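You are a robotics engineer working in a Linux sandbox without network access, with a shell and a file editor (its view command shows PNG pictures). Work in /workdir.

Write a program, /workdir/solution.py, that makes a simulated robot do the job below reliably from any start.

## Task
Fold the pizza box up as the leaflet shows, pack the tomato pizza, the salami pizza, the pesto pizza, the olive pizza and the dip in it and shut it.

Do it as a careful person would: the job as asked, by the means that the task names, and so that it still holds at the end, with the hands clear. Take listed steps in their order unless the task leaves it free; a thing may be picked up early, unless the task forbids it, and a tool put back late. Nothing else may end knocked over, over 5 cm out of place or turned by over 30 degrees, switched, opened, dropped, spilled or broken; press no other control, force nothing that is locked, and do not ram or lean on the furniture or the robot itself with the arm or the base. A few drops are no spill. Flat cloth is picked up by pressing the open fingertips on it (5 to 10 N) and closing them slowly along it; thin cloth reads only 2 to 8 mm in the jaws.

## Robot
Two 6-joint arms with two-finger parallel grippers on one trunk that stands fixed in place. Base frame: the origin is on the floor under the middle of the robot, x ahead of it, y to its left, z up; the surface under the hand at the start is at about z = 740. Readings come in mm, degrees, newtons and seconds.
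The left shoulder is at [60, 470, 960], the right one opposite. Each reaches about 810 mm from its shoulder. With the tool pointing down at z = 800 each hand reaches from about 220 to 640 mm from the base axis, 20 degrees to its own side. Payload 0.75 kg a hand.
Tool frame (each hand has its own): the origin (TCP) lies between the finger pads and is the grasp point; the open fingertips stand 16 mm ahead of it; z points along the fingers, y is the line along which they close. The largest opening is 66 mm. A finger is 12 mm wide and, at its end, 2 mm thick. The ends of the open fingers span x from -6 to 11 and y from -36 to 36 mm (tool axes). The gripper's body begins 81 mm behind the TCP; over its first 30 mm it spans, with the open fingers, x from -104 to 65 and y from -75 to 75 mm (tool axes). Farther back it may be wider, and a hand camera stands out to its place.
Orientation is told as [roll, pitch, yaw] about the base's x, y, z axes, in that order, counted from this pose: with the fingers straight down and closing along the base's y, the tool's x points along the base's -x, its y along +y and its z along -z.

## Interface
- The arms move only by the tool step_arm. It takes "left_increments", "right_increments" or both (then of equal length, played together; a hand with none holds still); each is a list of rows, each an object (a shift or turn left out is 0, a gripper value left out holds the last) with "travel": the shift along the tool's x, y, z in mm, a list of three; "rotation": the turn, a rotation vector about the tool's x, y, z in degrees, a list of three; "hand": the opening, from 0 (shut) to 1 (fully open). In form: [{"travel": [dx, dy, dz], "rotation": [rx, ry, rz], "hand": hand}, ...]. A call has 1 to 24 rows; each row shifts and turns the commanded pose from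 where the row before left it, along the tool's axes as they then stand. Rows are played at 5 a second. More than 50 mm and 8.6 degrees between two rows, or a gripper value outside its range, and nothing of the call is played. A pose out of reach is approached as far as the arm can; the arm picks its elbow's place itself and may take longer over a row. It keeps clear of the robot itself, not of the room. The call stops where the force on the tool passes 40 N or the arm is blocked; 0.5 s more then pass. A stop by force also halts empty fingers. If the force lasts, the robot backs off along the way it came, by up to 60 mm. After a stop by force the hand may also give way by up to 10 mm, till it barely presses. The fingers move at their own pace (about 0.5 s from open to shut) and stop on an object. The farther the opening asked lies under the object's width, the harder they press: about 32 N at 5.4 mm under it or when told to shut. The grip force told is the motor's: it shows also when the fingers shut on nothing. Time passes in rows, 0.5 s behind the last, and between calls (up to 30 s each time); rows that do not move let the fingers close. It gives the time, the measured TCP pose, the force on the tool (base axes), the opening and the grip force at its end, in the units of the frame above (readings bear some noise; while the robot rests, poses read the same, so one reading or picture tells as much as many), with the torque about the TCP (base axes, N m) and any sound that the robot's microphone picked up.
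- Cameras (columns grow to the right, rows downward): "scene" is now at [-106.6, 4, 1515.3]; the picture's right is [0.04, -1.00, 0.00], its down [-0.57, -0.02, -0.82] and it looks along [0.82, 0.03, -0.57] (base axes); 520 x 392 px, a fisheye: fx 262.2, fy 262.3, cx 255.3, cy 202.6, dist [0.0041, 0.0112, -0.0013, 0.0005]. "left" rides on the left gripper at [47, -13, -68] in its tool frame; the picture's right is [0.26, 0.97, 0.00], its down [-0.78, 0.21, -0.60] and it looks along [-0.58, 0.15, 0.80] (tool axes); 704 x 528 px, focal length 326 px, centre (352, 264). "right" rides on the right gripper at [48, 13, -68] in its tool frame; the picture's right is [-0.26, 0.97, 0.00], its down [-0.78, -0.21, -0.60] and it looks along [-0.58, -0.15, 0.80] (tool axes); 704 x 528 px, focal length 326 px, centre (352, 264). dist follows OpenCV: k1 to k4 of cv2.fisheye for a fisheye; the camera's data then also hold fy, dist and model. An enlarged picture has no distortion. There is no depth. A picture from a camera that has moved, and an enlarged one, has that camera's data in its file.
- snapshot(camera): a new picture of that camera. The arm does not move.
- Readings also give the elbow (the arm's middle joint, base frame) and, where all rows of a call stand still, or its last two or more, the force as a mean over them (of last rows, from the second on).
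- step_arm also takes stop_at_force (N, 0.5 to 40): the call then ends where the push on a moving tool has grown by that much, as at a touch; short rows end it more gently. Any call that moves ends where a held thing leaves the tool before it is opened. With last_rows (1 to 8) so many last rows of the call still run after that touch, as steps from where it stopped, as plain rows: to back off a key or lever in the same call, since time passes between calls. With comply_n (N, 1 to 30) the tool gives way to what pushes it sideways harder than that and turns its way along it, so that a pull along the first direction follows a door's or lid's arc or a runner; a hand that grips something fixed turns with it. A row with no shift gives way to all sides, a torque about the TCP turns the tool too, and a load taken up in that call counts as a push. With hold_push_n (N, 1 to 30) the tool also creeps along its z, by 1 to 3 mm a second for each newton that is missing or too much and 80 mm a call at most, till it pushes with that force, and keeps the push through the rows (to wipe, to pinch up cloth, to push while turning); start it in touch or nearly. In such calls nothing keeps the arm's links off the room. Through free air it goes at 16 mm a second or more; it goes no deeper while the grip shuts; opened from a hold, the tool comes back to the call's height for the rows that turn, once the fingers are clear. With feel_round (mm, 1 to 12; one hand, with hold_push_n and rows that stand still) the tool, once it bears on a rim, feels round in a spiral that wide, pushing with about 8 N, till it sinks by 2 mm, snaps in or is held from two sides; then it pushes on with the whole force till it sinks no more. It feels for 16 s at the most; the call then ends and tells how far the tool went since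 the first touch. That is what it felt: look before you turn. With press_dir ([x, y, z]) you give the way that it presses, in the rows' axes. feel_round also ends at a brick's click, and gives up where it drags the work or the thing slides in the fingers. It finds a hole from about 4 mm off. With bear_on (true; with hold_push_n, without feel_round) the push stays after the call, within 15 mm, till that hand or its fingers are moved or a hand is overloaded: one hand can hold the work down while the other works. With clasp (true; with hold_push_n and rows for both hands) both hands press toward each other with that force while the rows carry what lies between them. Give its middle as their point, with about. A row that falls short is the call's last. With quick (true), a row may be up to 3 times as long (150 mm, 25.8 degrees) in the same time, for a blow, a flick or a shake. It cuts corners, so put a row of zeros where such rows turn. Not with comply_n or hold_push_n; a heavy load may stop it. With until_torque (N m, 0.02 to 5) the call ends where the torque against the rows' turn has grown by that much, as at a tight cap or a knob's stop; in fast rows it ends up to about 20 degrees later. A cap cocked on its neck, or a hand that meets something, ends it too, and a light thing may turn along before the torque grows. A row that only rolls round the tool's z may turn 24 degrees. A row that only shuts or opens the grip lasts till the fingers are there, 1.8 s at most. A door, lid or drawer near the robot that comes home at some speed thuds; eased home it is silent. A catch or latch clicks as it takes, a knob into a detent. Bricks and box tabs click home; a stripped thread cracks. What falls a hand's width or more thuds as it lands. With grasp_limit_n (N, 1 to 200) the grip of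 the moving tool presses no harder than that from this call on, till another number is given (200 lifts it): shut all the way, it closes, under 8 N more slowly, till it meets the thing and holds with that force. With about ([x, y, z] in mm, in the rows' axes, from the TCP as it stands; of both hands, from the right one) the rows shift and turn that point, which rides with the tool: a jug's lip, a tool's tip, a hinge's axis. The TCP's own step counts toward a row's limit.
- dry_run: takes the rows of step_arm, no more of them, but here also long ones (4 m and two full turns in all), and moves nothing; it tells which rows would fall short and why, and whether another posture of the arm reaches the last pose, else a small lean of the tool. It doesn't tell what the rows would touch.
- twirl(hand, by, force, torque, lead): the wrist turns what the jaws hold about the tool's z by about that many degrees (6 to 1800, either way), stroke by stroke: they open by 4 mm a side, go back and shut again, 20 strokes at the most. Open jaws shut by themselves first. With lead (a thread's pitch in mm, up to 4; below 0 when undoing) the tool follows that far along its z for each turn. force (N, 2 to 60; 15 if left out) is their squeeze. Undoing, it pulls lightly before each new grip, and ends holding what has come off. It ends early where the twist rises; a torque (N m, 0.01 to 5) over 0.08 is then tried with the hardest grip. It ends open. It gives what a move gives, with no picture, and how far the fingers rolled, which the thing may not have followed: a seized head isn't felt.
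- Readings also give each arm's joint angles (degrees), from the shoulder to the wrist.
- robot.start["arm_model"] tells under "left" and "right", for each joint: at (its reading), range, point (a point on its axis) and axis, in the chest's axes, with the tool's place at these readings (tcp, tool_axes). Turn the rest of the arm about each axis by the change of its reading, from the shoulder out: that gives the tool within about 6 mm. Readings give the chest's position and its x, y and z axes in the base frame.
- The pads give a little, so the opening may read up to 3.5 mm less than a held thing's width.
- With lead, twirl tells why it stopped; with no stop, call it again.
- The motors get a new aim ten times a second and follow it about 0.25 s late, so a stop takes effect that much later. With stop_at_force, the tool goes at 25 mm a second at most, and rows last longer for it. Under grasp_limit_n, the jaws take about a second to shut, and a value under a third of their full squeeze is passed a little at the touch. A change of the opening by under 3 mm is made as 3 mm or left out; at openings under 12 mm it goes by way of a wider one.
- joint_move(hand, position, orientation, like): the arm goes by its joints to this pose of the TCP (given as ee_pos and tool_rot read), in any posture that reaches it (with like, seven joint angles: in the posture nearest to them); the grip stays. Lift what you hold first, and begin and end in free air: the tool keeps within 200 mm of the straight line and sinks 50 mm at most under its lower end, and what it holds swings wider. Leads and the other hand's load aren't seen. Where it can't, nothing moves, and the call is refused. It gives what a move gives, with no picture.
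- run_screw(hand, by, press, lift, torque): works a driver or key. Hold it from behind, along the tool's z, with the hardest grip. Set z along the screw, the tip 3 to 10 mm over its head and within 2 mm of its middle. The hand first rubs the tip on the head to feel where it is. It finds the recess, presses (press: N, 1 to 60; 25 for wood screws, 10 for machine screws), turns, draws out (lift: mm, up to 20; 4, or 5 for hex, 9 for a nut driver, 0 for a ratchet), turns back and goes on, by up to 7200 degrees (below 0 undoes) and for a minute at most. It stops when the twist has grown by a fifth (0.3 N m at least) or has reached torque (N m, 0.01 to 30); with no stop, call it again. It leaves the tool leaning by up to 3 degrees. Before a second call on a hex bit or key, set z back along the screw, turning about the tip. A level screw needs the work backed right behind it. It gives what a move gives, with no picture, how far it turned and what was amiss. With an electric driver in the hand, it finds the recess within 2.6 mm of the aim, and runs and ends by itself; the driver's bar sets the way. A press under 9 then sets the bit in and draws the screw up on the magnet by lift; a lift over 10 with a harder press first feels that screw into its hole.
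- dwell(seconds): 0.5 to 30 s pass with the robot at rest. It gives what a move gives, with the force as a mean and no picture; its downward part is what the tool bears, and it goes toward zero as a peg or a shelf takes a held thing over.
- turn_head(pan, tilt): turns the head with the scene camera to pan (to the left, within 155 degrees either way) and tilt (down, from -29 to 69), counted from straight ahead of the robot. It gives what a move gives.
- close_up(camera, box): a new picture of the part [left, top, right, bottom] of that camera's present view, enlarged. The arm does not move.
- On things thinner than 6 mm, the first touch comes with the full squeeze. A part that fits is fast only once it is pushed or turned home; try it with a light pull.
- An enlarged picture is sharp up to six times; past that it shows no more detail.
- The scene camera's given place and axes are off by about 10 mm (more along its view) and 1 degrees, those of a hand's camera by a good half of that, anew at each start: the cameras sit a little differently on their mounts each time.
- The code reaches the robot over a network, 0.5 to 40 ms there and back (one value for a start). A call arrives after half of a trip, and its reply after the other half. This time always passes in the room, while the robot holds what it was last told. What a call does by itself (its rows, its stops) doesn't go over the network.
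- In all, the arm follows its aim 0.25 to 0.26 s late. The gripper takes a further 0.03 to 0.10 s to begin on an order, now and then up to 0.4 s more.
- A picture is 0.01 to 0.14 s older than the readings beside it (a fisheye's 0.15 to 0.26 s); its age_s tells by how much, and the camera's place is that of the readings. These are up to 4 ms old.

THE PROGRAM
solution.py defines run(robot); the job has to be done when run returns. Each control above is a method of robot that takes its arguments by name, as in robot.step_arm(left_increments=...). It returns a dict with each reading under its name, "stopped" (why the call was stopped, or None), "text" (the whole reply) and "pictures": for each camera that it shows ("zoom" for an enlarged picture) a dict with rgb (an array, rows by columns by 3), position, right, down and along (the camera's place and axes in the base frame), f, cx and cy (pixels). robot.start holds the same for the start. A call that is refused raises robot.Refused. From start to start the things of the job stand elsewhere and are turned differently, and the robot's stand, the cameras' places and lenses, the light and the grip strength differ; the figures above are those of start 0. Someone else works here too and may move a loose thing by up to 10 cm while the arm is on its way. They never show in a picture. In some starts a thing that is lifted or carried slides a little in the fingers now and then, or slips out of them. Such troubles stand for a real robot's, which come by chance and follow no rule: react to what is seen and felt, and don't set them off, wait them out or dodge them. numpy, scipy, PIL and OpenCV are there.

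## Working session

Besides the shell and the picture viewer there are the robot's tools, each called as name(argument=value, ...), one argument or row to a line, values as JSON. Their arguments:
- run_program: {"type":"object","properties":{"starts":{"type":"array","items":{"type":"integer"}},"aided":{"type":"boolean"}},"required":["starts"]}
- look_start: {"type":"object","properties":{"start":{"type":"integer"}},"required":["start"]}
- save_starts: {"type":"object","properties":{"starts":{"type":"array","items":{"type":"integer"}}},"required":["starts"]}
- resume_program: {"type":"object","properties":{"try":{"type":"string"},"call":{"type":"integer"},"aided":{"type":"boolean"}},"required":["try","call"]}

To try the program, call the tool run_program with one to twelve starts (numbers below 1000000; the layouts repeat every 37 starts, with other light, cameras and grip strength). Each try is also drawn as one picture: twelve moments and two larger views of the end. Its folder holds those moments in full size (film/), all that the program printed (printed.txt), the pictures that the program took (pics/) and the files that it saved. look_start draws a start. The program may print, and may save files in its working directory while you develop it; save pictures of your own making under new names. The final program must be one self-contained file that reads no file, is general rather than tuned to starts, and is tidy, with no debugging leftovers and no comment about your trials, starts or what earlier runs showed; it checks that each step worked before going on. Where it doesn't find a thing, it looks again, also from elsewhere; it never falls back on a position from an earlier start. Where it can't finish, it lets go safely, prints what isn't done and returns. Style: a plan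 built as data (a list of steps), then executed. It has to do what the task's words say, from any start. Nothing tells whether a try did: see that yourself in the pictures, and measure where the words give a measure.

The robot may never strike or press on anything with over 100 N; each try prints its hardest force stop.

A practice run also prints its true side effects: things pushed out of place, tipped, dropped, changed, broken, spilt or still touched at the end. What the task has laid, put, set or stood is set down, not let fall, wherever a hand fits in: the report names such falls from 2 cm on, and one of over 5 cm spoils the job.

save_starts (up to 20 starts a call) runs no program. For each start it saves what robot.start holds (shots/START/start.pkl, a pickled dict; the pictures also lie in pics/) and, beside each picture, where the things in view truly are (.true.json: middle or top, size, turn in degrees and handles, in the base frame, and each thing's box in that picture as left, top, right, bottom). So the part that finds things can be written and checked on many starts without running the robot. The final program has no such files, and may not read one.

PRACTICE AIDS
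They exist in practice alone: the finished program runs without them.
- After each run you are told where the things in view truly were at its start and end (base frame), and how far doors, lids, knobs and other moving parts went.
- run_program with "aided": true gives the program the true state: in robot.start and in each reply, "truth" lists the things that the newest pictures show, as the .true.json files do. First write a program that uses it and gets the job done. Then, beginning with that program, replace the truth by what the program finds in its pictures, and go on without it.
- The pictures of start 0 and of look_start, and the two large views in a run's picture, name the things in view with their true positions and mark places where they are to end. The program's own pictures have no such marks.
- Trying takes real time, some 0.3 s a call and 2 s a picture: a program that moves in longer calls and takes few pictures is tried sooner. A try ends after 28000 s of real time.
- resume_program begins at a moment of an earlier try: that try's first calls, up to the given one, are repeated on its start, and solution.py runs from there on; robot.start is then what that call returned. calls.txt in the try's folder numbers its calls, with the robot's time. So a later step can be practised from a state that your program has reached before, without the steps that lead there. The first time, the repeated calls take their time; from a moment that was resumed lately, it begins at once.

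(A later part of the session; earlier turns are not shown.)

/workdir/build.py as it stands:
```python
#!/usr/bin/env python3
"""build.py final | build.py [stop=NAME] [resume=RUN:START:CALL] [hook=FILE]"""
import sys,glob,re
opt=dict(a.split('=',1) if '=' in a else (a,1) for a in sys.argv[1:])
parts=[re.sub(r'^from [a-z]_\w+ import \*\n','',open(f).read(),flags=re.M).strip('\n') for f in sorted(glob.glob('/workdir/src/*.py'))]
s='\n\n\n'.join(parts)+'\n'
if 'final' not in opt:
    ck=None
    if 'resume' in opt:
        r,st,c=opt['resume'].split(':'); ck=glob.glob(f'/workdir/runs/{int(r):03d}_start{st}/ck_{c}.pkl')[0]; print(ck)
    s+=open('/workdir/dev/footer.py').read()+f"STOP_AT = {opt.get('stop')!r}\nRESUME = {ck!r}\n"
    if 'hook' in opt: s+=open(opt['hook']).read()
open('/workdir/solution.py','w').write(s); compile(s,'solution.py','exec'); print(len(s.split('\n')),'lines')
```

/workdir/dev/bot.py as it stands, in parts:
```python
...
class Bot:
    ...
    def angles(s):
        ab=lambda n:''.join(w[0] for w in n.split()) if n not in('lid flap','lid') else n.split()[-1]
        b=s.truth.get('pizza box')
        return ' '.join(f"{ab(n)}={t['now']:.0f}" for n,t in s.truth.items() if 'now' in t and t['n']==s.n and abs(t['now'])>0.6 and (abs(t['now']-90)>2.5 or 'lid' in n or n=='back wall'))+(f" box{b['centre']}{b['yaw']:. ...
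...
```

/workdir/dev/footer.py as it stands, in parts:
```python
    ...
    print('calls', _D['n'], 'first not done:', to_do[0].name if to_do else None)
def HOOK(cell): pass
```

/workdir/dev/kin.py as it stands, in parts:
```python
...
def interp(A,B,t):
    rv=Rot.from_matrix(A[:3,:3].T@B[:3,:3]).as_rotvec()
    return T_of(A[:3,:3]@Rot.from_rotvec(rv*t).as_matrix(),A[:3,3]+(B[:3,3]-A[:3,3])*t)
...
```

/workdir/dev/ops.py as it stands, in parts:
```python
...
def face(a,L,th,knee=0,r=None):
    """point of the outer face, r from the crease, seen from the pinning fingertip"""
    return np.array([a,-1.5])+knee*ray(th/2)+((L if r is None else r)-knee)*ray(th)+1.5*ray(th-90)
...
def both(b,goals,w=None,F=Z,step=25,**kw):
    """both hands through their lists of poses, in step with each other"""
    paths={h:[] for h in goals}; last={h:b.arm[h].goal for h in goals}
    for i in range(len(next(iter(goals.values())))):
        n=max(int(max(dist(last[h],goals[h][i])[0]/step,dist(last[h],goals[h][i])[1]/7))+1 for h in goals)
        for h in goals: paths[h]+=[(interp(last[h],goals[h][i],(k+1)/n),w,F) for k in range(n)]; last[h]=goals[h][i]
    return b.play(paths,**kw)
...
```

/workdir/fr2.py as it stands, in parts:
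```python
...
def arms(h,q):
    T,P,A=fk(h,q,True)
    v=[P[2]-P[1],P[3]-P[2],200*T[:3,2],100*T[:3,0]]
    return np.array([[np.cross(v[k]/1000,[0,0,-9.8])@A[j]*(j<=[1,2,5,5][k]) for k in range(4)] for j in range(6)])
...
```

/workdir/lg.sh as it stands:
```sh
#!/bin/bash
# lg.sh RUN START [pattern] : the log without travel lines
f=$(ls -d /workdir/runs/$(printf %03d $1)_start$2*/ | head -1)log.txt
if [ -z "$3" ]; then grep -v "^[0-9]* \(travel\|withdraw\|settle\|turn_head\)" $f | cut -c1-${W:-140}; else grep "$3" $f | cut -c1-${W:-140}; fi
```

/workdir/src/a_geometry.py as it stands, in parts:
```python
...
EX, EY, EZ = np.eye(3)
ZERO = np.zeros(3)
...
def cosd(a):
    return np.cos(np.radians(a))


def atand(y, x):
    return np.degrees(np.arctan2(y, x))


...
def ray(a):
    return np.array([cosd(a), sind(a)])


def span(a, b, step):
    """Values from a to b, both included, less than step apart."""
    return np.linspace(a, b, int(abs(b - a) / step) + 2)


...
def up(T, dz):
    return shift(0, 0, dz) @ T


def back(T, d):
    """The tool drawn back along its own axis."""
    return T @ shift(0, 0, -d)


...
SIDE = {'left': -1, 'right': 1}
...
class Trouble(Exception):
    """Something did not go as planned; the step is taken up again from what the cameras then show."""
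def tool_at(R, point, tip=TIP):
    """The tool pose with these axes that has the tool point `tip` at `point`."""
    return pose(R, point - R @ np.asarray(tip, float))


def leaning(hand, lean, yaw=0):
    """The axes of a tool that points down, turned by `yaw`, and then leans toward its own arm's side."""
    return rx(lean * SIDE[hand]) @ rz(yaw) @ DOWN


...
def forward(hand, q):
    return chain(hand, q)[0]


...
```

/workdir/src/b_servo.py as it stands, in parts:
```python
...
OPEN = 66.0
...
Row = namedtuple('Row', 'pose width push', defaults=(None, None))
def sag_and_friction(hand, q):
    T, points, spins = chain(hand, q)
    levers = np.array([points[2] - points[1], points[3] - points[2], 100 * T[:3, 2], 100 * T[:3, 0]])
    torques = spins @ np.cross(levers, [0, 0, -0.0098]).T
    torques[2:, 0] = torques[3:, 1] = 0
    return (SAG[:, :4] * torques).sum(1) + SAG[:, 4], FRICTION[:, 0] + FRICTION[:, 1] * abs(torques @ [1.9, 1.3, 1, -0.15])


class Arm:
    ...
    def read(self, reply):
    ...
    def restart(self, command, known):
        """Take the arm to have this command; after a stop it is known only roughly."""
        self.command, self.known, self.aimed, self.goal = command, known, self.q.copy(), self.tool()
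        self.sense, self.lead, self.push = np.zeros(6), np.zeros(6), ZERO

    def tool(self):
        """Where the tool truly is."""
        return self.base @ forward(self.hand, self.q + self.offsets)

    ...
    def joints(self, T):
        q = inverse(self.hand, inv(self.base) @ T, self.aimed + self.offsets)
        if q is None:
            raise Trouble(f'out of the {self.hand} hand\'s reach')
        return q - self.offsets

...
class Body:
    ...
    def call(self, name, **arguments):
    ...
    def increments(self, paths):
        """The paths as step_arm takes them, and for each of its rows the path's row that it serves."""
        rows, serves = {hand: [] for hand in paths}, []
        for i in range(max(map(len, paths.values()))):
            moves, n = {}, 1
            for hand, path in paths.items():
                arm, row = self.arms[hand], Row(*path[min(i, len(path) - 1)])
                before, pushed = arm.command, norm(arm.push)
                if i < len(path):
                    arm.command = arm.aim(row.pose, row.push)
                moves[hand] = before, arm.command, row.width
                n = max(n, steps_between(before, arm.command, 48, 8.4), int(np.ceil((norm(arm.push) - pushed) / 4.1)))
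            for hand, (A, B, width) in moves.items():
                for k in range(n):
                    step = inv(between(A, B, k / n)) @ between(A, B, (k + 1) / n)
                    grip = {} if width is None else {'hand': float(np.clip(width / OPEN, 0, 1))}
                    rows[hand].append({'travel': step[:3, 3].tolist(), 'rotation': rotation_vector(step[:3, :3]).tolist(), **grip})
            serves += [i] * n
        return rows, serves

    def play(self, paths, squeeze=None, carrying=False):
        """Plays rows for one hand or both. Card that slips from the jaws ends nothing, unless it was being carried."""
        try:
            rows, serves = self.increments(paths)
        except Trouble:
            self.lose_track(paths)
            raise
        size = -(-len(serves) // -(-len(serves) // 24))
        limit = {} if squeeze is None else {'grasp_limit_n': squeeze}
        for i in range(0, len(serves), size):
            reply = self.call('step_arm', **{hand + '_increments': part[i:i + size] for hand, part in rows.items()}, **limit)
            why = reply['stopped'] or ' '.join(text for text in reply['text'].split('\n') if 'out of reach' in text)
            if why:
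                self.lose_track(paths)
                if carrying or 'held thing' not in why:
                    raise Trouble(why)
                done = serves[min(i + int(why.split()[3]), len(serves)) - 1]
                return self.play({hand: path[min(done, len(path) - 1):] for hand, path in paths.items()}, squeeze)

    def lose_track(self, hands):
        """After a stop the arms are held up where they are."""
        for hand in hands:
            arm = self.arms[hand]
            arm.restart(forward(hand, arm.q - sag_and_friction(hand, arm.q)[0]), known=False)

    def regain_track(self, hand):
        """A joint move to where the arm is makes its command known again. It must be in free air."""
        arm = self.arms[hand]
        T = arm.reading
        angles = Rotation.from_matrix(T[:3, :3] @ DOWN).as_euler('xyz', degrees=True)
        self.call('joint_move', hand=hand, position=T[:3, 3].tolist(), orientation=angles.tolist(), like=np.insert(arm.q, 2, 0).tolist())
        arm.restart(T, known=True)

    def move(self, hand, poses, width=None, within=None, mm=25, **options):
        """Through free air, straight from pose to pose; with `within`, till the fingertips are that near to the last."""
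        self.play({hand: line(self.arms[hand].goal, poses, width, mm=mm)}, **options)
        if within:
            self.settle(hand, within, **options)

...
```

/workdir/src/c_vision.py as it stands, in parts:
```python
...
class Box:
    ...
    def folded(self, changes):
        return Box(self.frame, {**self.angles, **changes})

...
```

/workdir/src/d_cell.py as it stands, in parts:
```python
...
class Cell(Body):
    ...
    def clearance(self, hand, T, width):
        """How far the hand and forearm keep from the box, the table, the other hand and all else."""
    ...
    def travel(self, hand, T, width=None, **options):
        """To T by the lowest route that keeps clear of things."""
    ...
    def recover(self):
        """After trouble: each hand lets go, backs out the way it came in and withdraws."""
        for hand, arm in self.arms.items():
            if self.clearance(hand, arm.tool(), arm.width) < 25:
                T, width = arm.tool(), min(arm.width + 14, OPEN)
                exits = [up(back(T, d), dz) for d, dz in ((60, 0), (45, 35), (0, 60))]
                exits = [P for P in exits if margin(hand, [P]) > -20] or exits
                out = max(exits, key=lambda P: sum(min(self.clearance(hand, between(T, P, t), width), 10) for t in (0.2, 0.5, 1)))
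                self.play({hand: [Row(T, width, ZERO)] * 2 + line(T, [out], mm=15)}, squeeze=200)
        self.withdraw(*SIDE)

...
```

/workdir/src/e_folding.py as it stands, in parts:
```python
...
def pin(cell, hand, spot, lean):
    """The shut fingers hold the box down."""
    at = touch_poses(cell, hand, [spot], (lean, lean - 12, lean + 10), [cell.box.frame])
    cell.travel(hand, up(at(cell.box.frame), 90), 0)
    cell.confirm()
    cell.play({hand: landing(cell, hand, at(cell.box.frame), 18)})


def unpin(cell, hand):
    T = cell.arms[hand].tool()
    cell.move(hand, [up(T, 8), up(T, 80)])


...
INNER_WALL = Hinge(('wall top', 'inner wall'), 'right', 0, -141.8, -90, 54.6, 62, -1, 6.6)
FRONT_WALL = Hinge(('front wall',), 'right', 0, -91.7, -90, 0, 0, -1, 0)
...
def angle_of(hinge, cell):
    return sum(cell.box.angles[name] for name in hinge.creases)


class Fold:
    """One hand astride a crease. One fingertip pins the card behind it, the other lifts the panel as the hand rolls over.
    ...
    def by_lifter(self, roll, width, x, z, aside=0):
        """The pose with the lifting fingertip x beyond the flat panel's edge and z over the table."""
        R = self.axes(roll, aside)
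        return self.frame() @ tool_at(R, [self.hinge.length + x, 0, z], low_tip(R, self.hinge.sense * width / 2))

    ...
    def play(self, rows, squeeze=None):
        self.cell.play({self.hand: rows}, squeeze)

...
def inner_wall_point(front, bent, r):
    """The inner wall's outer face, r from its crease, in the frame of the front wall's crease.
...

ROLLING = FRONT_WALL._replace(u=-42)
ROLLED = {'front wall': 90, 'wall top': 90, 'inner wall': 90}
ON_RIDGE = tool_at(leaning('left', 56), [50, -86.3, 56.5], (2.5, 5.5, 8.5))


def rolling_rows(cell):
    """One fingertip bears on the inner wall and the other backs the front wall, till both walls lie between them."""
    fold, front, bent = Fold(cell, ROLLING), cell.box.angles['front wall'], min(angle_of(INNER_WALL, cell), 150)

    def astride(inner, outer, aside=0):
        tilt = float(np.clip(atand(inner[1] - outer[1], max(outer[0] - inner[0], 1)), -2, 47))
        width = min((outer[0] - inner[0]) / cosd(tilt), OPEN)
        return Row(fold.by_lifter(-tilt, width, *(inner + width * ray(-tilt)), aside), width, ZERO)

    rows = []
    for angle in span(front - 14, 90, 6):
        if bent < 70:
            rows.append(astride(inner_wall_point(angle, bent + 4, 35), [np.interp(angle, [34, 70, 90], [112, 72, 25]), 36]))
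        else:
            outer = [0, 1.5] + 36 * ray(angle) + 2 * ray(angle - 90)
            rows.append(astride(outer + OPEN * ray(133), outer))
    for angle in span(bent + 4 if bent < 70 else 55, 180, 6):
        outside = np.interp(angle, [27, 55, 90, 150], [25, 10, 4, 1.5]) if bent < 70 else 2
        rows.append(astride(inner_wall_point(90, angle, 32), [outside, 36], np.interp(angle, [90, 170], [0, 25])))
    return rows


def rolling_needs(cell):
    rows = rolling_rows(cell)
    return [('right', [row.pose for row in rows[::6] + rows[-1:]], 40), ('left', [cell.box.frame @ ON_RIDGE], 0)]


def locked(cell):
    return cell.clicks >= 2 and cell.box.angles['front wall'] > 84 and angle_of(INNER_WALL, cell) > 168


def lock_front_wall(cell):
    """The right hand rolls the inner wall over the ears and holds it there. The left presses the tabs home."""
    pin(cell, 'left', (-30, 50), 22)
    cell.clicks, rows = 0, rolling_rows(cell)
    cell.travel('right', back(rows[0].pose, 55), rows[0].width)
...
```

```bash
cd /workdir; head -3 runs/083_start2/calls.txt; grep -n "^44[4-9] \|^ *44[4-9] " runs/083_start2/calls.txt; tail -2 runs/083_start2/calls.txt; ./build.py "stop=lift the flap" resume=83:2:447; sed -i 's/^def HOOK(cell): pass/def HOOK(cell): pass/' dev/footer.py
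```

```text
1 0.8 s joint_move
2 0.8 s snapshot
3 1.6 s joint_move
444:444 720.1 s step_arm
445:445 720.1 s close_up
446:446 720.2 s snapshot
447:447 720.2 s snapshot
448:448 725.5 s step_arm
449:449 725.5 s close_up
882 1348.4 s snapshot
883 1348.5 s snapshot
/workdir/runs/083_start2/ck_447.pkl
1772 lines
```

resume_program(
  try="083_start2",
  call=447,
  aided=true,
)

```text
start 2: the program ran to its end; ended at 814 s after 61 calls; force stops 0; side effects: supper box roll is still touched; supper box flap is still touched; picture: runs/084_start2/film.png
truly, at the start (base frame, mm): pizza box middle [271.0, 4.0, 741.0], turned 1.0 degrees; tomato pizza middle [528.0, 186.0, 759.0], turned -87.0 degrees; pizza box inside top [271.0, 5.0, 743.0], turned 1.0 degrees; salami pizza middle [528.0, 88.0, 759.0], turned -92.0 degrees; pesto pizza middle [527.0, -10.0, 759.0], turned -88.0 degrees; olive pizza middle [527.0, -108.0, 759.0], turned -93.0 degrees; dip middle [527.0, -199.0, 763.0], turned -90.0 degrees; pizza box wall top middle [273.0, -141.0, 741.0], turned to -0.0 degrees (shut 90.0, open 0.0); pizza box front wall middle [273.0, -113.0, 741.0], turned to -0.0 degrees (shut 90.0, open 0.0); pizza box right front ear middle [384.0, -112.0, 741.0], turned to -0.0 degrees (shut 90.0, open 0.0); pizza box inner wall middle [274.0, -169.0, 741.0], turned to 0.0 degrees (shut 90.0, open 0.0); pizza box right side middle [382.0, 6.0, 741.0], turned to 0.0 degrees (shut 90.0, open 0.0); pizza box back wall middle [268.0, 120.0, 741.0], turned to -0.0 degrees (shut 90.0, open 0.0); pizza box right back ear middle [380.0, 122.0, 741.0], turned to 0.0 degrees (shut 90.0, open 0.0); pizza box right lid wing middle [368.0, 237.0, 741.0], turned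 to 0.0 degrees (shut 90.0, open 0.0); pizza box lid middle [266.0, 232.0, 741.0], turned to 0.0 degrees (shut 90.0, open 0.0)
truly, at the end (base frame, mm): pizza box middle [333.0, -216.0, 842.0], turned 45.0 degrees; tomato pizza middle [529.0, 186.0, 759.0], turned -87.0 degrees; pizza box inside top [331.0, -214.0, 843.0], turned 45.0 degrees; salami pizza middle [528.0, 88.0, 759.0], turned -92.0 degrees; pesto pizza middle [528.0, -10.0, 759.0], turned -88.0 degrees; olive pizza middle [527.0, -108.0, 759.0], turned -93.0 degrees; dip middle [527.0, -199.0, 763.0], turned -90.0 degrees; pizza box inner wall middle [352.0, -276.0, 915.0], turned to 71.6 degrees (shut 90.0, open 0.0); pizza box wall top middle [369.0, -295.0, 919.0], turned to 33.0 degrees (shut 90.0, open 0.0); pizza box left front ear middle [334.0, -321.0, 871.0], turned to 88.9 degrees (shut 90.0, open 0.0); pizza box front wall middle [379.0, -290.0, 893.0], turned to 74.0 degrees (shut 90.0, open 0.0); pizza box right front ear middle [410.0, -245.0, 913.0], turned to 89.5 degrees (shut 90.0, open 0.0); pizza box left side middle [263.0, -274.0, 832.0], turned to 87.0 degrees (shut 90.0, open 0.0); pizza box right side middle [378.0, -159.0, 897.0], turned to 88.9 degrees (shut 90.0, open 0.0); battery barrel middle [298.0, -397.0, 783.0], turned -90.0 degrees; microphone handle middle [418.0, -407.0, 792.0], turned -90.0 degrees
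truly, parts that move: pizza box wall top turns from 90 (shut) to 0 (open) degrees: -0 at the start, -0.1 to 61.8 on the way, 33 at the end; pizza box front wall turns from 90 (shut) to 0 (open) degrees: -0 at the start, -0.1 to 90.6 on the way, 74 at the end; pizza box right front ear turns from 90 (shut) to 0 (open) degrees: -0 at the start, -0 to 90.7 on the way, 89.5 at the end; pizza box inner wall turns from 90 (shut) to 0 (open) degrees: 0 at the start, 0 to 126.2 on the way, 71.6 at the end; pizza box right side turns from 90 (shut) to 0 (open) degrees: 0 at the start, 0 to 88.9 on the way, 88.9 at the end; pizza box back wall turns from 90 (shut) to 0 (open) degrees: -0 at the start, -0 to -0 on the way, -0 at the end; pizza box right back ear turns from 90 (shut) to 0 (open) degrees: 0 at the start, -19.5 to 150.9 on the way, 88.3 at the end; pizza box right lid wing turns from 90 (shut) to 0 (open) degrees: 0 at the start, 0 to 0.4 on the way, 0.4 at the end
roll the inner wall in and lock its tabs: the box is not to be seen
calls 508 first not done: roll the inner wall in and lock its tabs
```

```bash
cd /workdir; W=190 ./lg.sh 84 2 | head -70
```

```text
447 ==== ATTEMPT roll the inner wall in and lock its tabs fw=48 wt=1 iw=22 fs=89 ffe=90 fbe=88 ns=87 nfe=90 nbe=88 box371,-49,742,7,0
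449 LOOK [373.3 -48.4 740. ] 7.3 d[2.3 0.6] 0.3 m342/0 rms0.31
450 pin l:e[ 0.6  2.3 -0. ] F[ 1.  3. 17.] w0.0 g16.9 box371,-49,741,7,0 
452 lock_front_wall r:e[-0.6  0.3  1.6] F[-1. -2.  0.] w54.9 g0.0  
453 lock_front_wall r:e[ 0.   0.1 -0.1] F[-2. -2.  1.] w65.5 g0.2 fw=60 
454 lock_front_wall r:e[ 1.1 -1.1  0.3] F[-2. -1.  0.] w65.5 g0.1 fw=79 wt=2 iw=23 
455 lock_front_wall r:e[1.  0.7 1.1] F[-3. -2.  2.] w55.4 g0.5 fw=90 wt=5 iw=27 
456 lock_front_wall r:e[ 1.2 -0.4  1.5] F[-3. -4.  4.] w55.2 g0.0 wt=12 iw=40 
457 lock_front_wall r:e[1.8 0.5 3.9] F[ 0. -4.  1.] w50.4 g0.2 wt=23 iw=47 
458 lock_front_wall r:e[-0.4  2.2  6.5] F[-2. -1.  2.] w42.6 g0.1 wt=32 iw=58 
459 lock_front_wall r:e[0.3 1.7 3.4] F[-2. -5.  5.] w33.6 g0.3 iw=88 
460 lock_front_wall r:e[2.1 0.4 7.3] F[-1. -2.  5.] w22.7 g4.0 wt=28 iw=114 ffe=91 nfe=91 stopped in row 4 (right hand): the held thing left the tool; the commanded pose is now the measured 
461 lock_front_wall r:e[ 2.2 -0.6  1.2] F[0. 0. 5.] w21.8 g1.9 iw=123 
462 lock_front_wall r:e[1.8 2.3 4.6] F[2. 3. 2.] w15.7 g12.3 wt=36 iw=126 box371,-50,741,7,0 
463 lock_front_wall r:e[1.5 3.3 5. ] F[3. 4. 2.] w14.6 g11.9 wt=39 
464 lock_front_wall r:e[1.6 1.7 3.6] F[ 1.  1. 12.] w11.5 g10.4 wt=49 iw=124 
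465 unpin l:e[ 5.  -4.4 29.2] F[-1. -0. -1.] w0.0 g17.7 wt=56 iw=122 
467 lock_front_wall l:e[ 6.4 -5.5 37.5] F[-2.  3.  2.] w0.0 g16.5  
471 lock_front_wall l:e[ 4.2 -4.1 25.6] F[-3.  2.  2.] w0.0 g16.8 r:e[ 1.8 -0.2  2.1] F[ 1.  1. 13.] w8.4 g12.0  
472 lock_front_wall l:e[ 3.2 -3.6 24.2] F[-1.  1.  1.] w0.0 g17.2 r:e[ 1.1 -0.1  1.7] F[ 2. -0. 10.] w8.4 g12.3 box370,-50,741,7,0 
473 lock_front_wall l:e[ 1.1 -0.4 11.3] F[ 0. -0.  1.] w0.0 g16.9 r:e[ 1.1 -0.1  1.7] F[ 1. -1. 10.] w8.4 g11.9  
474 lock_front_wall l:e[-0.8  2.4 -1.1] F[-0.  0.  8.] w0.0 g16.8 r:e[ 1.2 -0.1  1.7] F[ 1. -1.  9.] w8.4 g12.2 box370,-50,742,7,0 
475 lock_front_wall l:e[-0.6  2.3 -1.2] F[-3.  4. 11.] w0.0 g16.6 r:e[ 1.2 -0.2  1.6] F[ 2. -2.  9.] w8.4 g12.5 wt=61 
476 lock_front_wall l:e[-0.5  2.5 -1.3] F[-4.  5. 18.] w0.0 g17.4 r:e[ 1.3 -0.2  1.6] F[ 2. -1.  8.] w8.4 g12.1 iw=119 
477 lock_front_wall l:e[ 3.2 -2.3 39.2] F[ 4. -5. -2.] w0.0 g16.6 wt=62 box370,-50,741,7,0 
478 lock_front_wall r:e[-0.1 -1.  -2.3] F[-1. -0. -2.] w26.3 g1.6 fw=88 wt=46 iw=102 ffe=90 nfe=89 box369,-63,783,8,9 
508 END fw=74 wt=33 iw=72 fs=89 ffe=90 fbe=88 ns=87 nfe=89 nbe=88 box333,-216,842,45,29
```

```bash
cd /workdir; cat > ed.py <<'E'
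def sub(f,a,b):
    f='/workdir/src/'+[n for n in __import__('os').listdir('/workdir/src') if n.startswith(f) and n.endswith('.py')][0]
    s=open(f).read(); assert s.count(a)==1,(f,a[:60],s.count(a)); open(f,'w').write(s.replace(a,b))
def cut(f,a,b,new):
    """replace from the start of a up to the start of b (None: the end)"""
    f='/workdir/src/'+[n for n in __import__('os').listdir('/workdir/src') if n.startswith(f) and n.endswith('.py')][0]
    s=open(f).read(); assert s.count(a)==1,(f,a[:60],s.count(a)); i=s.index(a); j=len(s) if b is None else s.index(b,i)
    open(f,'w').write(s[:i]+new+s[j:])
E
python3 - <<'E'
from ed import *
cut('b','    def play(self, paths','    def regain_track','''    def play(self, paths, squeeze=None, carrying=False):
        """Plays rows for one hand or both. Card that slips from the jaws ends nothing, unless it was being carried."""
        for hand, path in paths.items():
            for row in path:
                self.arms[hand].joints(row.pose)
        rows, serves = self.increments(paths)
        size = -(-len(serves) // -(-len(serves) // 24))
        limit = {} if squeeze is None else {'grasp_limit_n': squeeze}
        for i in range(0, len(serves), size):
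            reply = self.call('step_arm', **{hand + '_increments': part[i:i + size] for hand, part in rows.items()}, **limit)
            why = reply['stopped'] or ' '.join(text for text in reply['text'].split('\\n') if 'out of reach' in text)
            if why:
                pressing = {hand: [Row(arm.goal, None, arm.push)] for hand, arm in self.arms.items() if arm.push.any()}
                self.lose_track(SIDE if reply['stopped'] else paths)
                if carrying or 'held thing' not in why:
                    raise Trouble(why)
                done = serves[min(i + int(why.split()[3]), len(serves)) - 1]
                return self.play({**pressing, **{hand: path[min(done, len(path) - 1):] for hand, path in paths.items()}}, squeeze)

    def lose_track(self, hands):
        """After a stop both arms are held up where they are, and press no more."""
        for hand in hands:
            arm = self.arms[hand]
            arm.restart(forward(hand, arm.q - sag_and_friction(hand, arm.q)[0]), known=False)

''')
sub('b',"arm, row = self.arms[hand], Row(*path[min(i, len(path) - 1)])","arm, row = self.arms[hand], path[min(i, len(path) - 1)]")
cut('e','ROLLING = ',None,'''ROLLING = FRONT_WALL._replace(u=-42)
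ON_RIDGE = tool_at(leaning('left', 62), [50, -87, 56.5], (2.5, 5.5, 8.5))


def astride(cell, inner, outer, aside=0):
    """The row that has one fingertip at `inner` and the other as near to `outer` as the hand's opening and tilt allow."""
    tilt = float(np.clip(atand(inner[1] - outer[1], max(outer[0] - inner[0], 1)), -2, 47))
    width = min((outer[0] - inner[0]) / cosd(tilt), OPEN)
    return Row(Fold(cell, ROLLING).by_lifter(-tilt, width, *(inner + width * ray(-tilt)), aside), width, ZERO)


def pushing_up(cell, front, bent):
    """The front wall is pushed up by the inner wall while that is nearly straight, and else by its own face."""
    if bent < 70:
        return astride(cell, inner_wall_point(front, bent + 4, 35), [np.interp(front, [34, 70, 90], [112, 72, 25]), 36])
    outer = [0, 1.5] + 36 * ray(front) + 2 * ray(front - 90)
    return astride(cell, outer + OPEN * ray(133), outer)


def rolling(cell, bent):
    """One fingertip bears on the inner wall and the other backs the standing front wall."""
    outside = np.interp(bent, [27, 55, 90, 150], [25, 8, 3, 1.5])
    return astride(cell, inner_wall_point(90, bent, 32), [outside, 36], np.interp(bent, [60, 125], [0, 25]))


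def rolling_needs(cell):
    rows = [pushing_up(cell, 35, 25)] + [rolling(cell, bent) for bent in (30, 90, 125, 180)]
    return [('right', [row.pose for row in rows], 40), ('left', [cell.box.frame @ ON_RIDGE], 0)]


def locked(cell):
    return cell.clicks >= 2 and cell.box.angles['front wall'] > 84 and angle_of(INNER_WALL, cell) > 168


def lock_front_wall(cell):
    """The right hand rolls the inner wall over the ears, while the left bears on the wall's top till the tabs click home."""
    def roll(rows):
        for i in range(0, len(rows), 4):
            cell.play({'right': rows[i:i + 4]}, squeeze=15)

    pin(cell, 'left', (-30, 50), 22)
    front, bent, ridge = cell.box.angles['front wall'], angle_of(INNER_WALL, cell), cell.box.frame @ ON_RIDGE
    rows = [pushing_up(cell, angle, bent) for angle in span(min(front, 90) - 14, 90, 6)]
    cell.travel('right', back(rows[0].pose, 55), rows[0].width)
    cell.move('right', [rows[0].pose])
    roll(rows[1:] + [rolling(cell, angle) for angle in span(min(bent + 4, 65), 125, 6)])
    cell.box, cell.clicks = cell.box.folded({'front wall': 90, 'wall top': 35, 'inner wall': 90}), 0
    unpin(cell, 'left')
    cell.travel('left', up(ridge, 25), 0)
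    cell.move('left', [up(ridge, 8)], within=1.5)
    for push, bent in ((24, 125), (29, 162), (33, 162)):
        if cell.clicks < 2:
            cell.play({'left': [Row(ridge, None, -push * EZ)] * 2, 'right': [rolling(cell, bent)]})
            roll([rolling(cell, angle) for angle in span(bent, 180, 5)[1:]])
            cell.play({'right': [Row(rolling(cell, 180).pose, 0, -4 * EZ)] * 2}, squeeze=12)
    cell.play({'left': [Row(ridge, None, -12 * EZ)]})
    if cell.clicks >= 2:
        cell.box = cell.box.folded({'wall top': 85, 'inner wall': 95})
        cell.play({'right': [Row(rolling(cell, 180).pose, 26, ZERO)] * 3}, squeeze=200)
    else:
        roll([rolling(cell, angle) for angle in span(180, 90, 8)] + [pushing_up(cell, angle, 90) for angle in span(90, 35, 8)])
    cell.move('right', [back(cell.arms['right'].goal, 65)])
    cell.move('left', [up(ridge, 10), up(ridge, 60)])
''')
sub('d','''        """After trouble: each hand lets go, backs out the way it came in and withdraws."""
        for hand, arm in self.arms.items():
            if self.clearance(hand, arm.tool(), arm.width) < 25:''','''        """After trouble: each hand lets go, backs out the way it came in and withdraws. One that holds the box down goes last."""
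        for arm in sorted(self.arms.values(), key=lambda arm: -arm.width):
            hand = arm.hand
            if self.clearance(hand, arm.tool(), arm.width) < 25:''')
E
grep -n "play({.*\[(" src/*.py | head; ./build.py "stop=fold in the far wing" resume=83:2:447
```

```text
/workdir/runs/083_start2/ck_447.pkl
1779 lines
```

resume_program(
  try="083_start2",
  call=447,
  aided=true,
)

```text
start 2: the program ran to its end; ended at 1341 s after 367 calls; force stops 3, the hardest at 46 N; side effects: none; picture: runs/085_start2/film.png
truly, at the start (base frame, mm): pizza box middle [271.0, 4.0, 741.0], turned 1.0 degrees; tomato pizza middle [528.0, 186.0, 759.0], turned -87.0 degrees; pizza box inside top [271.0, 5.0, 743.0], turned 1.0 degrees; salami pizza middle [528.0, 88.0, 759.0], turned -92.0 degrees; pesto pizza middle [527.0, -10.0, 759.0], turned -88.0 degrees; olive pizza middle [527.0, -108.0, 759.0], turned -93.0 degrees; dip middle [527.0, -199.0, 763.0], turned -90.0 degrees; pizza box wall top middle [273.0, -141.0, 741.0], turned to -0.0 degrees (shut 90.0, open 0.0); pizza box front wall middle [273.0, -113.0, 741.0], turned to -0.0 degrees (shut 90.0, open 0.0); pizza box right front ear middle [384.0, -112.0, 741.0], turned to -0.0 degrees (shut 90.0, open 0.0); pizza box inner wall middle [274.0, -169.0, 741.0], turned to 0.0 degrees (shut 90.0, open 0.0); pizza box right side middle [382.0, 6.0, 741.0], turned to 0.0 degrees (shut 90.0, open 0.0); pizza box back wall middle [268.0, 120.0, 741.0], turned to -0.0 degrees (shut 90.0, open 0.0); pizza box right back ear middle [380.0, 122.0, 741.0], turned to 0.0 degrees (shut 90.0, open 0.0); pizza box right lid wing middle [368.0, 237.0, 741.0], turned to 0.0 degrees (shut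 90.0, open 0.0); pizza box lid middle [266.0, 232.0, 741.0], turned to 0.0 degrees (shut 90.0, open 0.0)
truly, at the end (base frame, mm): pizza box middle [371.0, -4.0, 742.0], turned 14.0 degrees; tomato pizza middle [529.0, 186.0, 759.0], turned -87.0 degrees; pizza box inside top [371.0, -3.0, 743.0], turned 14.0 degrees; salami pizza middle [528.0, 88.0, 759.0], turned -92.0 degrees; pesto pizza middle [528.0, -10.0, 759.0], turned -88.0 degrees; olive pizza middle [527.0, -108.0, 759.0], turned -93.0 degrees; dip middle [527.0, -199.0, 763.0], turned -90.0 degrees; battery barrel middle [298.0, -397.0, 783.0], turned -90.0 degrees; microphone handle middle [418.0, -407.0, 792.0], turned -90.0 degrees; cell holder middle [298.0, -437.0, 753.0], turned -90.0 degrees; pizza box wall top middle [402.0, -122.0, 785.0], turned to 45.3 degrees (shut 90.0, open 0.0); pizza box inner wall middle [396.0, -99.0, 796.0], turned to 63.7 degrees (shut 90.0, open 0.0); pizza box left front ear middle [337.0, -105.0, 768.0], turned to 88.9 degrees (shut 90.0, open 0.0); pizza box lid flap middle [287.0, 320.0, 742.0], turned to 1.1 degrees (shut 90.0, open 0.0); pizza box front wall middle [398.0, -108.0, 761.0], turned to 52.3 degrees (shut 90.0, open 0.0); six-sided ring middle [448.0, -492.0, 744.0], turned -90.0 degrees
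truly, parts that move: pizza box wall top turns from 90 (shut) to 0 (open) degrees: -0 at the start, -0 to 80.4 on the way, 45.3 at the end; pizza box front wall turns from 90 (shut) to 0 (open) degrees: -0 at the start, -0 to 90.5 on the way, 52.3 at the end; pizza box right front ear turns from 90 (shut) to 0 (open) degrees: -0 at the start, -0 to 90.1 on the way, 89 at the end; pizza box inner wall turns from 90 (shut) to 0 (open) degrees: 0 at the start, 0 to 131.2 on the way, 63.7 at the end; pizza box right side turns from 90 (shut) to 0 (open) degrees: 0 at the start, 0 to 89.3 on the way, 89.2 at the end; pizza box back wall turns from 90 (shut) to 0 (open) degrees: -0 at the start, -0 to -0 on the way, -0 at the end; pizza box right back ear turns from 90 (shut) to 0 (open) degrees: 0 at the start, 0 to 88.4 on the way, 87.9 at the end; pizza box right lid wing turns from 90 (shut) to 0 (open) degrees: 0 at the start, 0 to 0.3 on the way, 0.3 at the end
roll the inner wall in and lock its tabs: stopped in row 2 (left hand): the force on the tool passed its limit at 45 N (the readings are from after the stop); the commanded pose is now the measured one
roll the inner wall in and lock its tabs: stopped in row 2 (left hand): the force on the tool passed its limit at 46 N (the readings are from after the stop); the commanded pose is now the measured one
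roll the inner wall in and lock its tabs: stopped in row 2 (left hand): the force on the tool passed its limit at 41 N (the readings are from after the stop); the commanded pose is now the measured one
calls 814 first not done: roll the inner wall in and lock its tabs
```

```bash
cd /workdir; W=190 ./lg.sh 85 2 | head -120
```

```text
447 ==== ATTEMPT roll the inner wall in and lock its tabs fw=48 wt=1 iw=22 fs=89 ffe=90 fbe=88 ns=87 nfe=90 nbe=88 box371,-49,742,7,0
450 LOOK [373.4 -48.4 740. ] 7.4 d[2.4 0.6] 0.4 m299/0 rms0.30
451 drag l:e[-3.   1.1 -0.4] F[-1.  2. 13.] w0.0 g19.1 r:e[-1.6  0.5 -0.4] F[-1. -2. 16.] w0.0 g17.6 box371,-49,741,7,0 
452 drag l:e[1.7 1.3 0.2] F[ 8. -3. 12.] w0.0 g19.0 r:e[ 1.2 -0.9  0.2] F[ -5. -11.  20.] w0.0 g17.5 fw=47 box369,-20,741,15,0 
453 drag l:e[-0.5  0.5 -1.6] F[-1.  0. -1.] w0.0 g19.0 r:e[ 0.5 -0.3  1.4] F[ 0.  0. -2.] w0.0 g17.6 box368,-19,742,15,0 
460 LOOK [370.8 -18.2 740. ] 14.9 d[2.8 0.8] -0.1 m867/0 rms0.38
463 LOOK [370.9 -17.9 740. ] 15.0 d[2.9 1.1] 0.0 m257/0 rms0.29
464 drag l:e[-1.2  1.3 -0.3] F[-1.  0. 18.] w0.0 g18.7 r:e[-2.  -0.9 -0.4] F[-2. -4. 12.] w0.0 g19.5 box368,-19,741,15,0 
465 drag l:e[1.7 0.9 0.3] F[ 9. -4. 11.] w0.0 g18.6 r:e[-1.2 -1.2  0.3] F[-4. -8. 19.] w0.0 g19.2 box367,-17,741,16,0 
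466 drag l:e[-0.9  1.1 -0.8] F[-0.  1. -2.] w0.0 g19.1 r:e[-0.   0.   2.1] F[-1. -0. -2.] w0.0 g19.4 box367,-16,742,16,0 
473 LOOK [369.1 -15.6 740. ] 16.1 d[2.1 0.4] 0.1 m852/0 rms0.39
476 LOOK [369.4 -15.5 740. ] 16.2 d[2.4 0.5] 0.2 m264/0 rms0.31
477 drag l:e[-1.8  3.1 -0.5] F[-2.  3. 13.] w0.0 g19.0 r:e[-0.9 -0.6 -0.1] F[-1. -4. 10.] w0.0 g18.1 box367,-16,741,16,0 
478 drag l:e[ 2.3  0.5 -0.1] F[ 7. -3.  8.] w0.0 g18.9 r:e[-1.4 -0.6  0. ] F[-5. -6. 18.] w0.0 g18.0  
479 drag l:e[-1.6  1.3 -1.4] F[ 0.  0. -3.] w0.0 g18.9 r:e[0.2 0.2 1.1] F[-0. -0. -2.] w0.0 g18.4 box367,-16,742,16,0 
486 LOOK [369.3 -15.5 740. ] 16.1 d[2.3 0.5] 0.1 m905/0 rms0.35
488 LOOK [369.4 -15.5 740. ] 16.2 d[2.4 0.5] 0.2 m322/0 rms0.31
489 pin l:e[-2.   0.2 -0. ] F[-1.  2. 22.] w0.0 g17.8 box367,-16,741,16,0 
491 lock_front_wall r:e[-0.8  0.3  1. ] F[-2. -1.  0.] w53.8 g0.0  
492 roll r:e[-0.9 -0.8 -0.1] F[-3. -2.  1.] w65.5 g0.1 fw=58 
493 roll r:e[ 1.2 -1.2  0.9] F[-3. -2.  1.] w65.5 g0.0 fw=78 wt=2 iw=23 
494 roll r:e[ 2.3 -0.2  1.9] F[-2. -2.  3.] w56.6 g0.1 fw=89 wt=4 iw=27 
495 roll r:e[1.9 0.1 1.9] F[-2. -4.  4.] w50.7 g0.2 fw=90 wt=11 iw=39 
496 roll r:e[1.1 0.2 5.4] F[ 2. -1.  0.] w48.7 g0.2 wt=18 iw=50 
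497 roll r:e[1.6 1.3 5.5] F[2. 1. 2.] w42.8 g0.3 wt=19 iw=72 
498 roll r:e[2.2 2.  4. ] F[-0. -3.  4.] w33.6 g0.1 wt=17 iw=101 
499 unpin l:e[-2.8  2.9 -2.3] F[-0. -0. -2.] w0.0 g18.2  
501 lock_front_wall l:e[-1.9  0.6 -1.7] F[-2.  3.  2.] w0.0 g18.3  
505 lock_front_wall l:e[-2.3  2.2  1.1] F[-1.  4. 27.] w0.0 g18.4 r:e[2.4 2.1 3.3] F[-1. -3.  4.] w34.2 g1.3 iw=102 box367,-16,742,16,0 
506 roll r:e[3.2 0.2 3.9] F[ 0. -0.  6.] w25.2 g1.2 iw=123 
507 roll r:e[3.  2.3 8. ] F[-0. -1. 10.] w20.2 g10.2 wt=16 iw=131 
508 roll r:e[2.1 5.4 9.9] F[1. 4. 7.] w17.9 g12.6 wt=22 box367,-16,743,16,1 
509 lock_front_wall r:e[2.5 4.1 8.6] F[ 2.  2. 15.] w16.5 g9.5 wt=29 iw=129 box368,-16,743,16,1 
510 lock_front_wall l:e[-1.8  2.1  0.6] F[-4.  6. 32.] w0.0 g18.3 r:e[0.5 0.6 2.4] F[ 0. -4. -0.] w19.9 g8.6 wt=25 ns=88 box368,-17,743,16,1 
511 roll r:e[-0.2  3.1  4.2] F[ 2.  3. -0.] w16.5 g12.4 wt=33 box368,-17,744,16,2 
512 lock_front_wall r:e[0.3 0.4 2.4] F[2. 2. 6.] w12.9 g10.3 wt=46 iw=125 box368,-17,746,16,3 
513 lock_front_wall l:e[-1.9  2.3 -0.8] F[-3.  4. 32.] w0.0 g17.7 r:e[-0.5 -2.5  0.1] F[-1. -4. -0.] w18.8 g3.7 fw=89 wt=48 iw=114 box368,-17,744,16,2 
514 roll r:e[ 0.2 -1.1  1.5] F[ 0.  1. -0.] w10.4 g10.4 fw=90 wt=55 iw=122 box369,-17,747,16,3 
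515 lock_front_wall r:e[ 0.4 -2.   0.4] F[1. 0. 9.] w9.5 g10.5 wt=65 iw=115 
516 lock_front_wall l:e[-2.3  3.2 -2.2] F[-1.  3. 14.] w0.0 g17.4 wt=70 iw=110 box369,-17,746,16,3 
517 roll r:e[ 0.6 -2.6 -0.8] F[ 1. -2. -5.] w19.6 g2.8 fw=88 wt=64 iw=98 box370,-17,742,15,0 
518 roll r:e[ 0.1 -0.1  0.8] F[ 3.  2. -3.] w33.0 g0.6 wt=57 iw=76 box370,-16,742,15,0 
519 roll r:e[-0.4  0.4 -0.1] F[-0. -1.  1.] w42.0 g0.4 wt=56 
520 roll r:e[0.6 0.9 6.3] F[ 1.  0. -1.] w66.1 g0.0 wt=55 
521 roll r:e[-1.5  0.9 -0.5] F[1. 0. 1.] w66.1 g0.1  
522 roll r:e[-1.   0.  -0.9] F[0. 0. 2.] w66.1 g0.0  
523 lock_front_wall r:e[-0.2  0.7 -1.2] F[ 2.  2. -2.] w66.1 g0.2  
524 lock_front_wall l:e[-2.3  2.   0.8] F[ 2. -3. -2.] w0.0 g18.2 fw=52 wt=35 box363,1,742,16,0 
532 LOOK [365.4   2.2 740. ] 15.8 d[2.4 1.2] -0.2 m869/0 rms0.36 fw=53.3(52) wt=20.1(35) iw=92.1(76)
532 ==== RESULT 447 roll the inner wall in a fw=53(52) wt=20(35) iw=92(76)  t136
532 ==== ATTEMPT roll the inner wall in and lock its tabs fw=52 wt=35 iw=76 fs=89 ffe=89 fbe=88 ns=87 nfe=90 nbe=88 box363,1,742,16,0
535 LOOK [365.3   2.3 740. ] 15.9 d[2.3 1.3] -0.1 m247/0 rms0.29 wt=20.0(35) iw=91.9(76)
536 drag l:e[ 0.4  0.7 -0.3] F[-0.  3. 14.] w0.0 g18.7 r:e[-1.  -0.6 -0.4] F[-2. -4. 19.] w0.0 g18.1 box363,1,741,16,0 
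537 drag l:e[ 1.4  1.5 -0.1] F[-3. 10. 20.] w0.0 g17.7 r:e[-1.1 -1.   0.2] F[ 0.  7. 13.] w0.0 g18.3 box367,-15,741,16,0 
538 drag l:e[-1.3  0.6 -2.7] F[-1.  0. -3.] w0.0 g18.2 r:e[1.  2.1 1.5] F[ 0.  1. -2.] w0.0 g17.9 box367,-15,742,16,0 
545 LOOK [369.2 -14.2 740. ] 16.2 d[2.2 0.8] 0.2 m829/0 rms0.37 wt=20.1(35) iw=92.0(76)
548 LOOK [369.3 -14.2 740. ] 16.2 d[2.3 0.8] 0.2 m248/0 rms0.30 wt=20.0(35) iw=91.9(76)
549 drag l:e[-0.7  1.7 -0.6] F[-3.  4. 20.] w0.0 g17.8 r:e[-1.   0.5 -0.3] F[-1. -0. 12.] w0.0 g18.6 box367,-15,741,16,0 
550 drag l:e[ 1.9  1.7 -0. ] F[ 3.  2. 15.] w0.0 g17.8 r:e[-1.   0.8  0. ] F[-1. -1. 16.] w0.0 g18.7  
551 drag l:e[ 1.9  1.7 -0. ] F[ 5.  8. 19.] w0.0 g18.3 r:e[-1.   0.7  0. ] F[-3.  0. 13.] w0.0 g18.5  
552 drag l:e[-0.4  1.8 -1.5] F[ 0. -0. -3.] w0.0 g17.7 r:e[-0.3  0.5  0.8] F[ 0.  0. -2.] w0.0 g18.7 box367,-15,742,16,0 
559 LOOK [369.3 -14.6 740. ] 16.2 d[2.3 0.4] 0.2 m843/0 rms0.39 wt=20.1(35) iw=91.9(76)
562 LOOK [369.4 -14.5 740. ] 16.2 d[2.4 0.5] 0.2 m241/0 rms0.29 wt=20.1(35) iw=91.8(76)
563 drag l:e[-1.9  0.4 -0.3] F[-1.  0. 16.] w0.0 g18.9 r:e[-0.7 -0.4 -0.2] F[-3. -4. 13.] w0.0 g19.2 box367,-15,741,16,0 
564 drag l:e[ 1.9  1.3 -0. ] F[ 7. -2.  9.] w0.0 g18.6 r:e[-1.   0.4  0. ] F[-0.  3. 12.] w0.0 g19.0  
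565 drag l:e[-2.4  1.8 -1.4] F[ 0. -0. -1.] w0.0 g18.4 r:e[-0.   0.4 -0.2] F[ 1.  0. -3.] w0.0 g18.9 box367,-15,742,16,0 
572 LOOK [369.4 -14.5 740. ] 16.2 d[2.4 0.5] 0.2 m820/0 rms0.35 wt=20.2(35) iw=91.9(76)
574 LOOK [369.5 -14.4 740. ] 16.2 d[2.5 0.6] 0.2 m285/0 rms0.30 wt=20.1(35) iw=91.7(76)
575 pin l:e[-1.7  1.8 -0.4] F[-2.  3. 20.] w0.0 g18.7 box367,-15,741,16,0 
577 lock_front_wall r:e[-0.8 -1.6 -1.3] F[-1. -1.  3.] w65.8 g0.0  
578 roll r:e[ 1.5 -0.8  0.6] F[ 1. -1. -2.] w66.1 g0.3 fw=59 
579 roll r:e[ 1.4 -1.5  0.3] F[ 2. -2. -4.] w66.1 g0.5 fw=80 
580 roll r:e[-0.1 -1.6 -0.4] F[ 2. -2. -2.] w49.8 g1.1 fw=81 
581 roll r:e[-0.1 -1.8 -0.8] F[ 3. -0. -2.] w41.7 g1.1 fw=85 
582 roll r:e[-0.1 -1.2  0.1] F[-2. -4.  2.] w34.2 g1.7 fw=88 wt=39 iw=83 
583 roll r:e[ 0.1 -0.8 -0.4] F[-2. -5.  2.] w31.9 g1.7 wt=40 iw=88 
584 unpin l:e[-0.8  1.5 -2.5] F[ 0.  0. -2.] w0.0 g18.2 fw=84 wt=41 box367,-12,741,16,0 
586 lock_front_wall l:e[-3.4  0.1 -2.2] F[-2.  3.  2.] w0.0 g18.4  
590 lock_front_wall l:e[-2.5  2.  -0.4] F[-2.  3. 24.] w0.0 g18.9 r:e[ 0.6  0.8 -0.1] F[ 1. -2.  2.] w33.6 g2.8 wt=45 iw=84 box367,-11,742,16,0 
591 roll r:e[ 1.8 -1.3  2.1] F[-0. -1.  6.] w26.9 g2.9 fw=86 wt=51 iw=96 ns=89 box367,-12,747,16,4 
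592 roll r:e[ 1.2 -0.6  0.4] F[-0. -0.  3.] w18.5 g1.6 fw=89 wt=64 iw=100 box371,-16,742,14,0 stopped in row 4 (right hand): the held thing left the tool; the commanded pose is now the measu
593 roll l:e[-1.7  1.1 -2.8] F[-5.  7. 29.] w0.0 g18.4 r:e[ 1.4 -2.  -1.1] F[ 1. -5.  2.] w18.5 g1.8 wt=75 iw=91 ns=88 box371,-16,744,14,2 
594 roll r:e[0.4 1.3 0.2] F[ 4.  5. -0.] w15.7 g13.0 wt=76 iw=93 box371,-16,745,14,2 
595 lock_front_wall r:e[0.5 1.1 0.2] F[1. 4. 8.] w15.4 g12.7  
596 lock_front_wall l:e[-1.5  0.6 -3. ] F[-2.  4. 34.] w0.0 g19.0 r:e[-1.2 -3.1 -2.9] F[ 1. -2. -3.] w18.2 g1.2  
597 roll r:e[-2.1  0.6 -0. ] F[-0.  3. -1.] w15.4 g14.0 box372,-16,744,14,1 
598 lock_front_wall r:e[-1.9  0.6 -0. ] F[-4. -2. 12.] w15.4 g12.0 box372,-16,743,14,1 
599 lock_front_wall l:e[-1.4 -0.2 -2.2] F[ 0. -1.  1.] w0.0 g18.9 r:e[ 1.4 -3.1 -3.1] F[-1. -0.  1.] w18.5 g0.9 wt=70 iw=96 box371,-18,742,15,0 stopped in row 2 (left hand): the force on the
600 recover r:e[ 1.  -0.2 -1.7] F[ 1.  0. -2.] w32.5 g0.0 fw=90 wt=54 iw=76 
601 recover l:e[-0.7  1.2 -3.9] F[ 4. -3. -3.] w14.0 g0.0 fw=52 wt=43 iw=73 nfe=88 box361,8,742,16,0 
613 LOOK [363.3   9.4 740. ] 15.7 d[2.3 1.4] -0.3 m825/0 rms0.37 fw=52.7(52) wt=37.3(43) iw=80.2(73)
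613 ==== RESULT 532 roll the inner wall in a fw=53(52) wt=37(43) iw=80(73)  t264
613 ==== ATTEMPT roll the inner wall in and lock its tabs fw=52 wt=43 iw=73 fs=89 ffe=89 fbe=88 ns=88 nfe=88 nbe=88 box361,8,742,16,0
616 LOOK [363.5   9.4 740. ] 15.7 d[2.5 1.4] -0.3 m248/0 rms0.34 wt=37.3(43) iw=80.1(73)
617 drag l:e[-1.7  0.  -0.3] F[-3.  2. 17.] w0.0 g18.9 r:e[-1.5 -0.2 -0.4] F[ 0. -0. 18.] w0.0 g18.6 box361,8,741,16,0 
618 drag l:e[1.5 1.7 0. ] F[-2. 11. 19.] w0.0 g18.8 r:e[-0.9 -1.7  0. ] F[-1.  7. 14.] w0.0 g19.3 box367,-14,741,16,0 
619 drag l:e[ 0.1 -1.2 -2. ] F[-1.  0. -3.] w0.0 g19.1 r:e[-0.   0.3  0.5] F[-0. -1. -2.] w0.0 g18.9 box367,-15,742,16,0 
626 LOOK [369.2 -13.6 740. ] 16.2 d[2.2 1.4] 0.2 m815/0 rms0.36 wt=37.3(43) iw=80.0(73)
629 LOOK [369.2 -13.6 740. ] 16.3 d[2.2 1.4] 0.3 m255/0 rms0.33 wt=37.1(43) iw=79.7(73)
630 drag l:e[-0.1 -0.3 -0.2] F[-1.  1. 12.] w0.0 g17.3 r:e[-1.  -0.8 -0.3] F[-2. -1. 10.] w0.0 g18.3 box367,-15,741,16,0 
631 drag l:e[ 1.8  2.  -0.1] F[ 1.  9. 20.] w0.0 g17.7 r:e[-1.1  1.2 -0.1] F[2. 6. 9.] w0.0 g18.9  
632 drag l:e[ 1.8  1.9 -0.1] F[ 3. 10. 20.] w0.0 g18.0 r:e[-1.   1.1 -0.1] F[-2.  4. 13.] w0.0 g18.6  
633 drag l:e[-1.7 -0.4 -0. ] F[ 0.  0. -2.] w0.0 g17.8 r:e[0.4 1.6 2.4] F[ 0. -0. -1.] w0.0 g18.8 box367,-15,742,16,0 
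640 LOOK [369.1 -14.1 740. ] 16.3 d[2.1 0.9] 0.3 m775/0 rms0.36 wt=37.4(43) iw=79.7(73)
643 LOOK [369.  -14.2 740. ] 16.3 d[2.  0.8] 0.3 m257/0 rms0.35 wt=37.3(43) iw=79.6(73)
644 drag l:e[-0.9 -0.5 -0.4] F[-2.  1. 15.] w0.0 g17.4 r:e[-0.3 -0.6 -0.3] F[-2. -2. 11.] w0.0 g18.8 box367,-15,741,16,0 
645 drag l:e[ 1.5  1.5 -0. ] F[ 2.  7. 23.] w0.0 g17.5 r:e[-1.1  0.5 -0.1] F[ 1.  4. 13.] w0.0 g18.1  
646 drag l:e[-0.8 -0.8 -0.5] F[ 0.  1. -1.] w0.0 g17.7 r:e[-0.4  1.   0.2] F[-0.  0. -1.] w0.0 g18.7 box367,-15,742,16,0 
653 LOOK [369.2 -14.1 740. ] 16.3 d[2.2 0.9] 0.3 m802/0 rms0.38 wt=37.8(43) iw=79.9(73)
655 LOOK [369.1 -14.1 740. ] 16.3 d[2.1 0.9] 0.3 m288/0 rms0.32 wt=37.5(43) iw=79.5(73)
656 pin l:e[ 0.5 -0.5 -0.1] F[ 0.  3. 19.] w0.0 g19.0 box367,-15,741,16,0 
658 lock_front_wall r:e[ 0.1  0.2 -1.3] F[-2. -2.  2.] w65.8 g0.1  
659 roll r:e[ 1.1 -1.1 -0.3] F[-0. -1. -3.] w65.8 g0.8 fw=58 
660 roll r:e[ 1.8 -1.7 -0.9] F[-0. -3. -2.] w66.1 g0.7 fw=79 
661 roll r:e[ 0.3 -1.3 -0.8] F[ 2. -1. -2.] w49.0 g0.6 fw=81 nfe=89 
662 roll r:e[ 1.2 -1.8 -1.5] F[ 2. -1. -3.] w42.8 g1.0 fw=83 
663 roll r:e[ 2.  -1.  -1.4] F[-3. -4.  3.] w33.9 g1.6 fw=88 wt=45 iw=80 
664 roll r:e[ 2.  -1.5 -1.3] F[-2. -4.  2.] w34.2 g1.1 fw=84 wt=46 iw=84 
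665 unpin l:e[ 0.5 -1.7 -0.9] F[-0.  0. -2.] w0.0 g18.9 box366,-14,742,16,0 
667 lock_front_wall l:e[-1.1 -0.8 -1.4] F[-3.  2.  2.] w0.0 g18.9  
```

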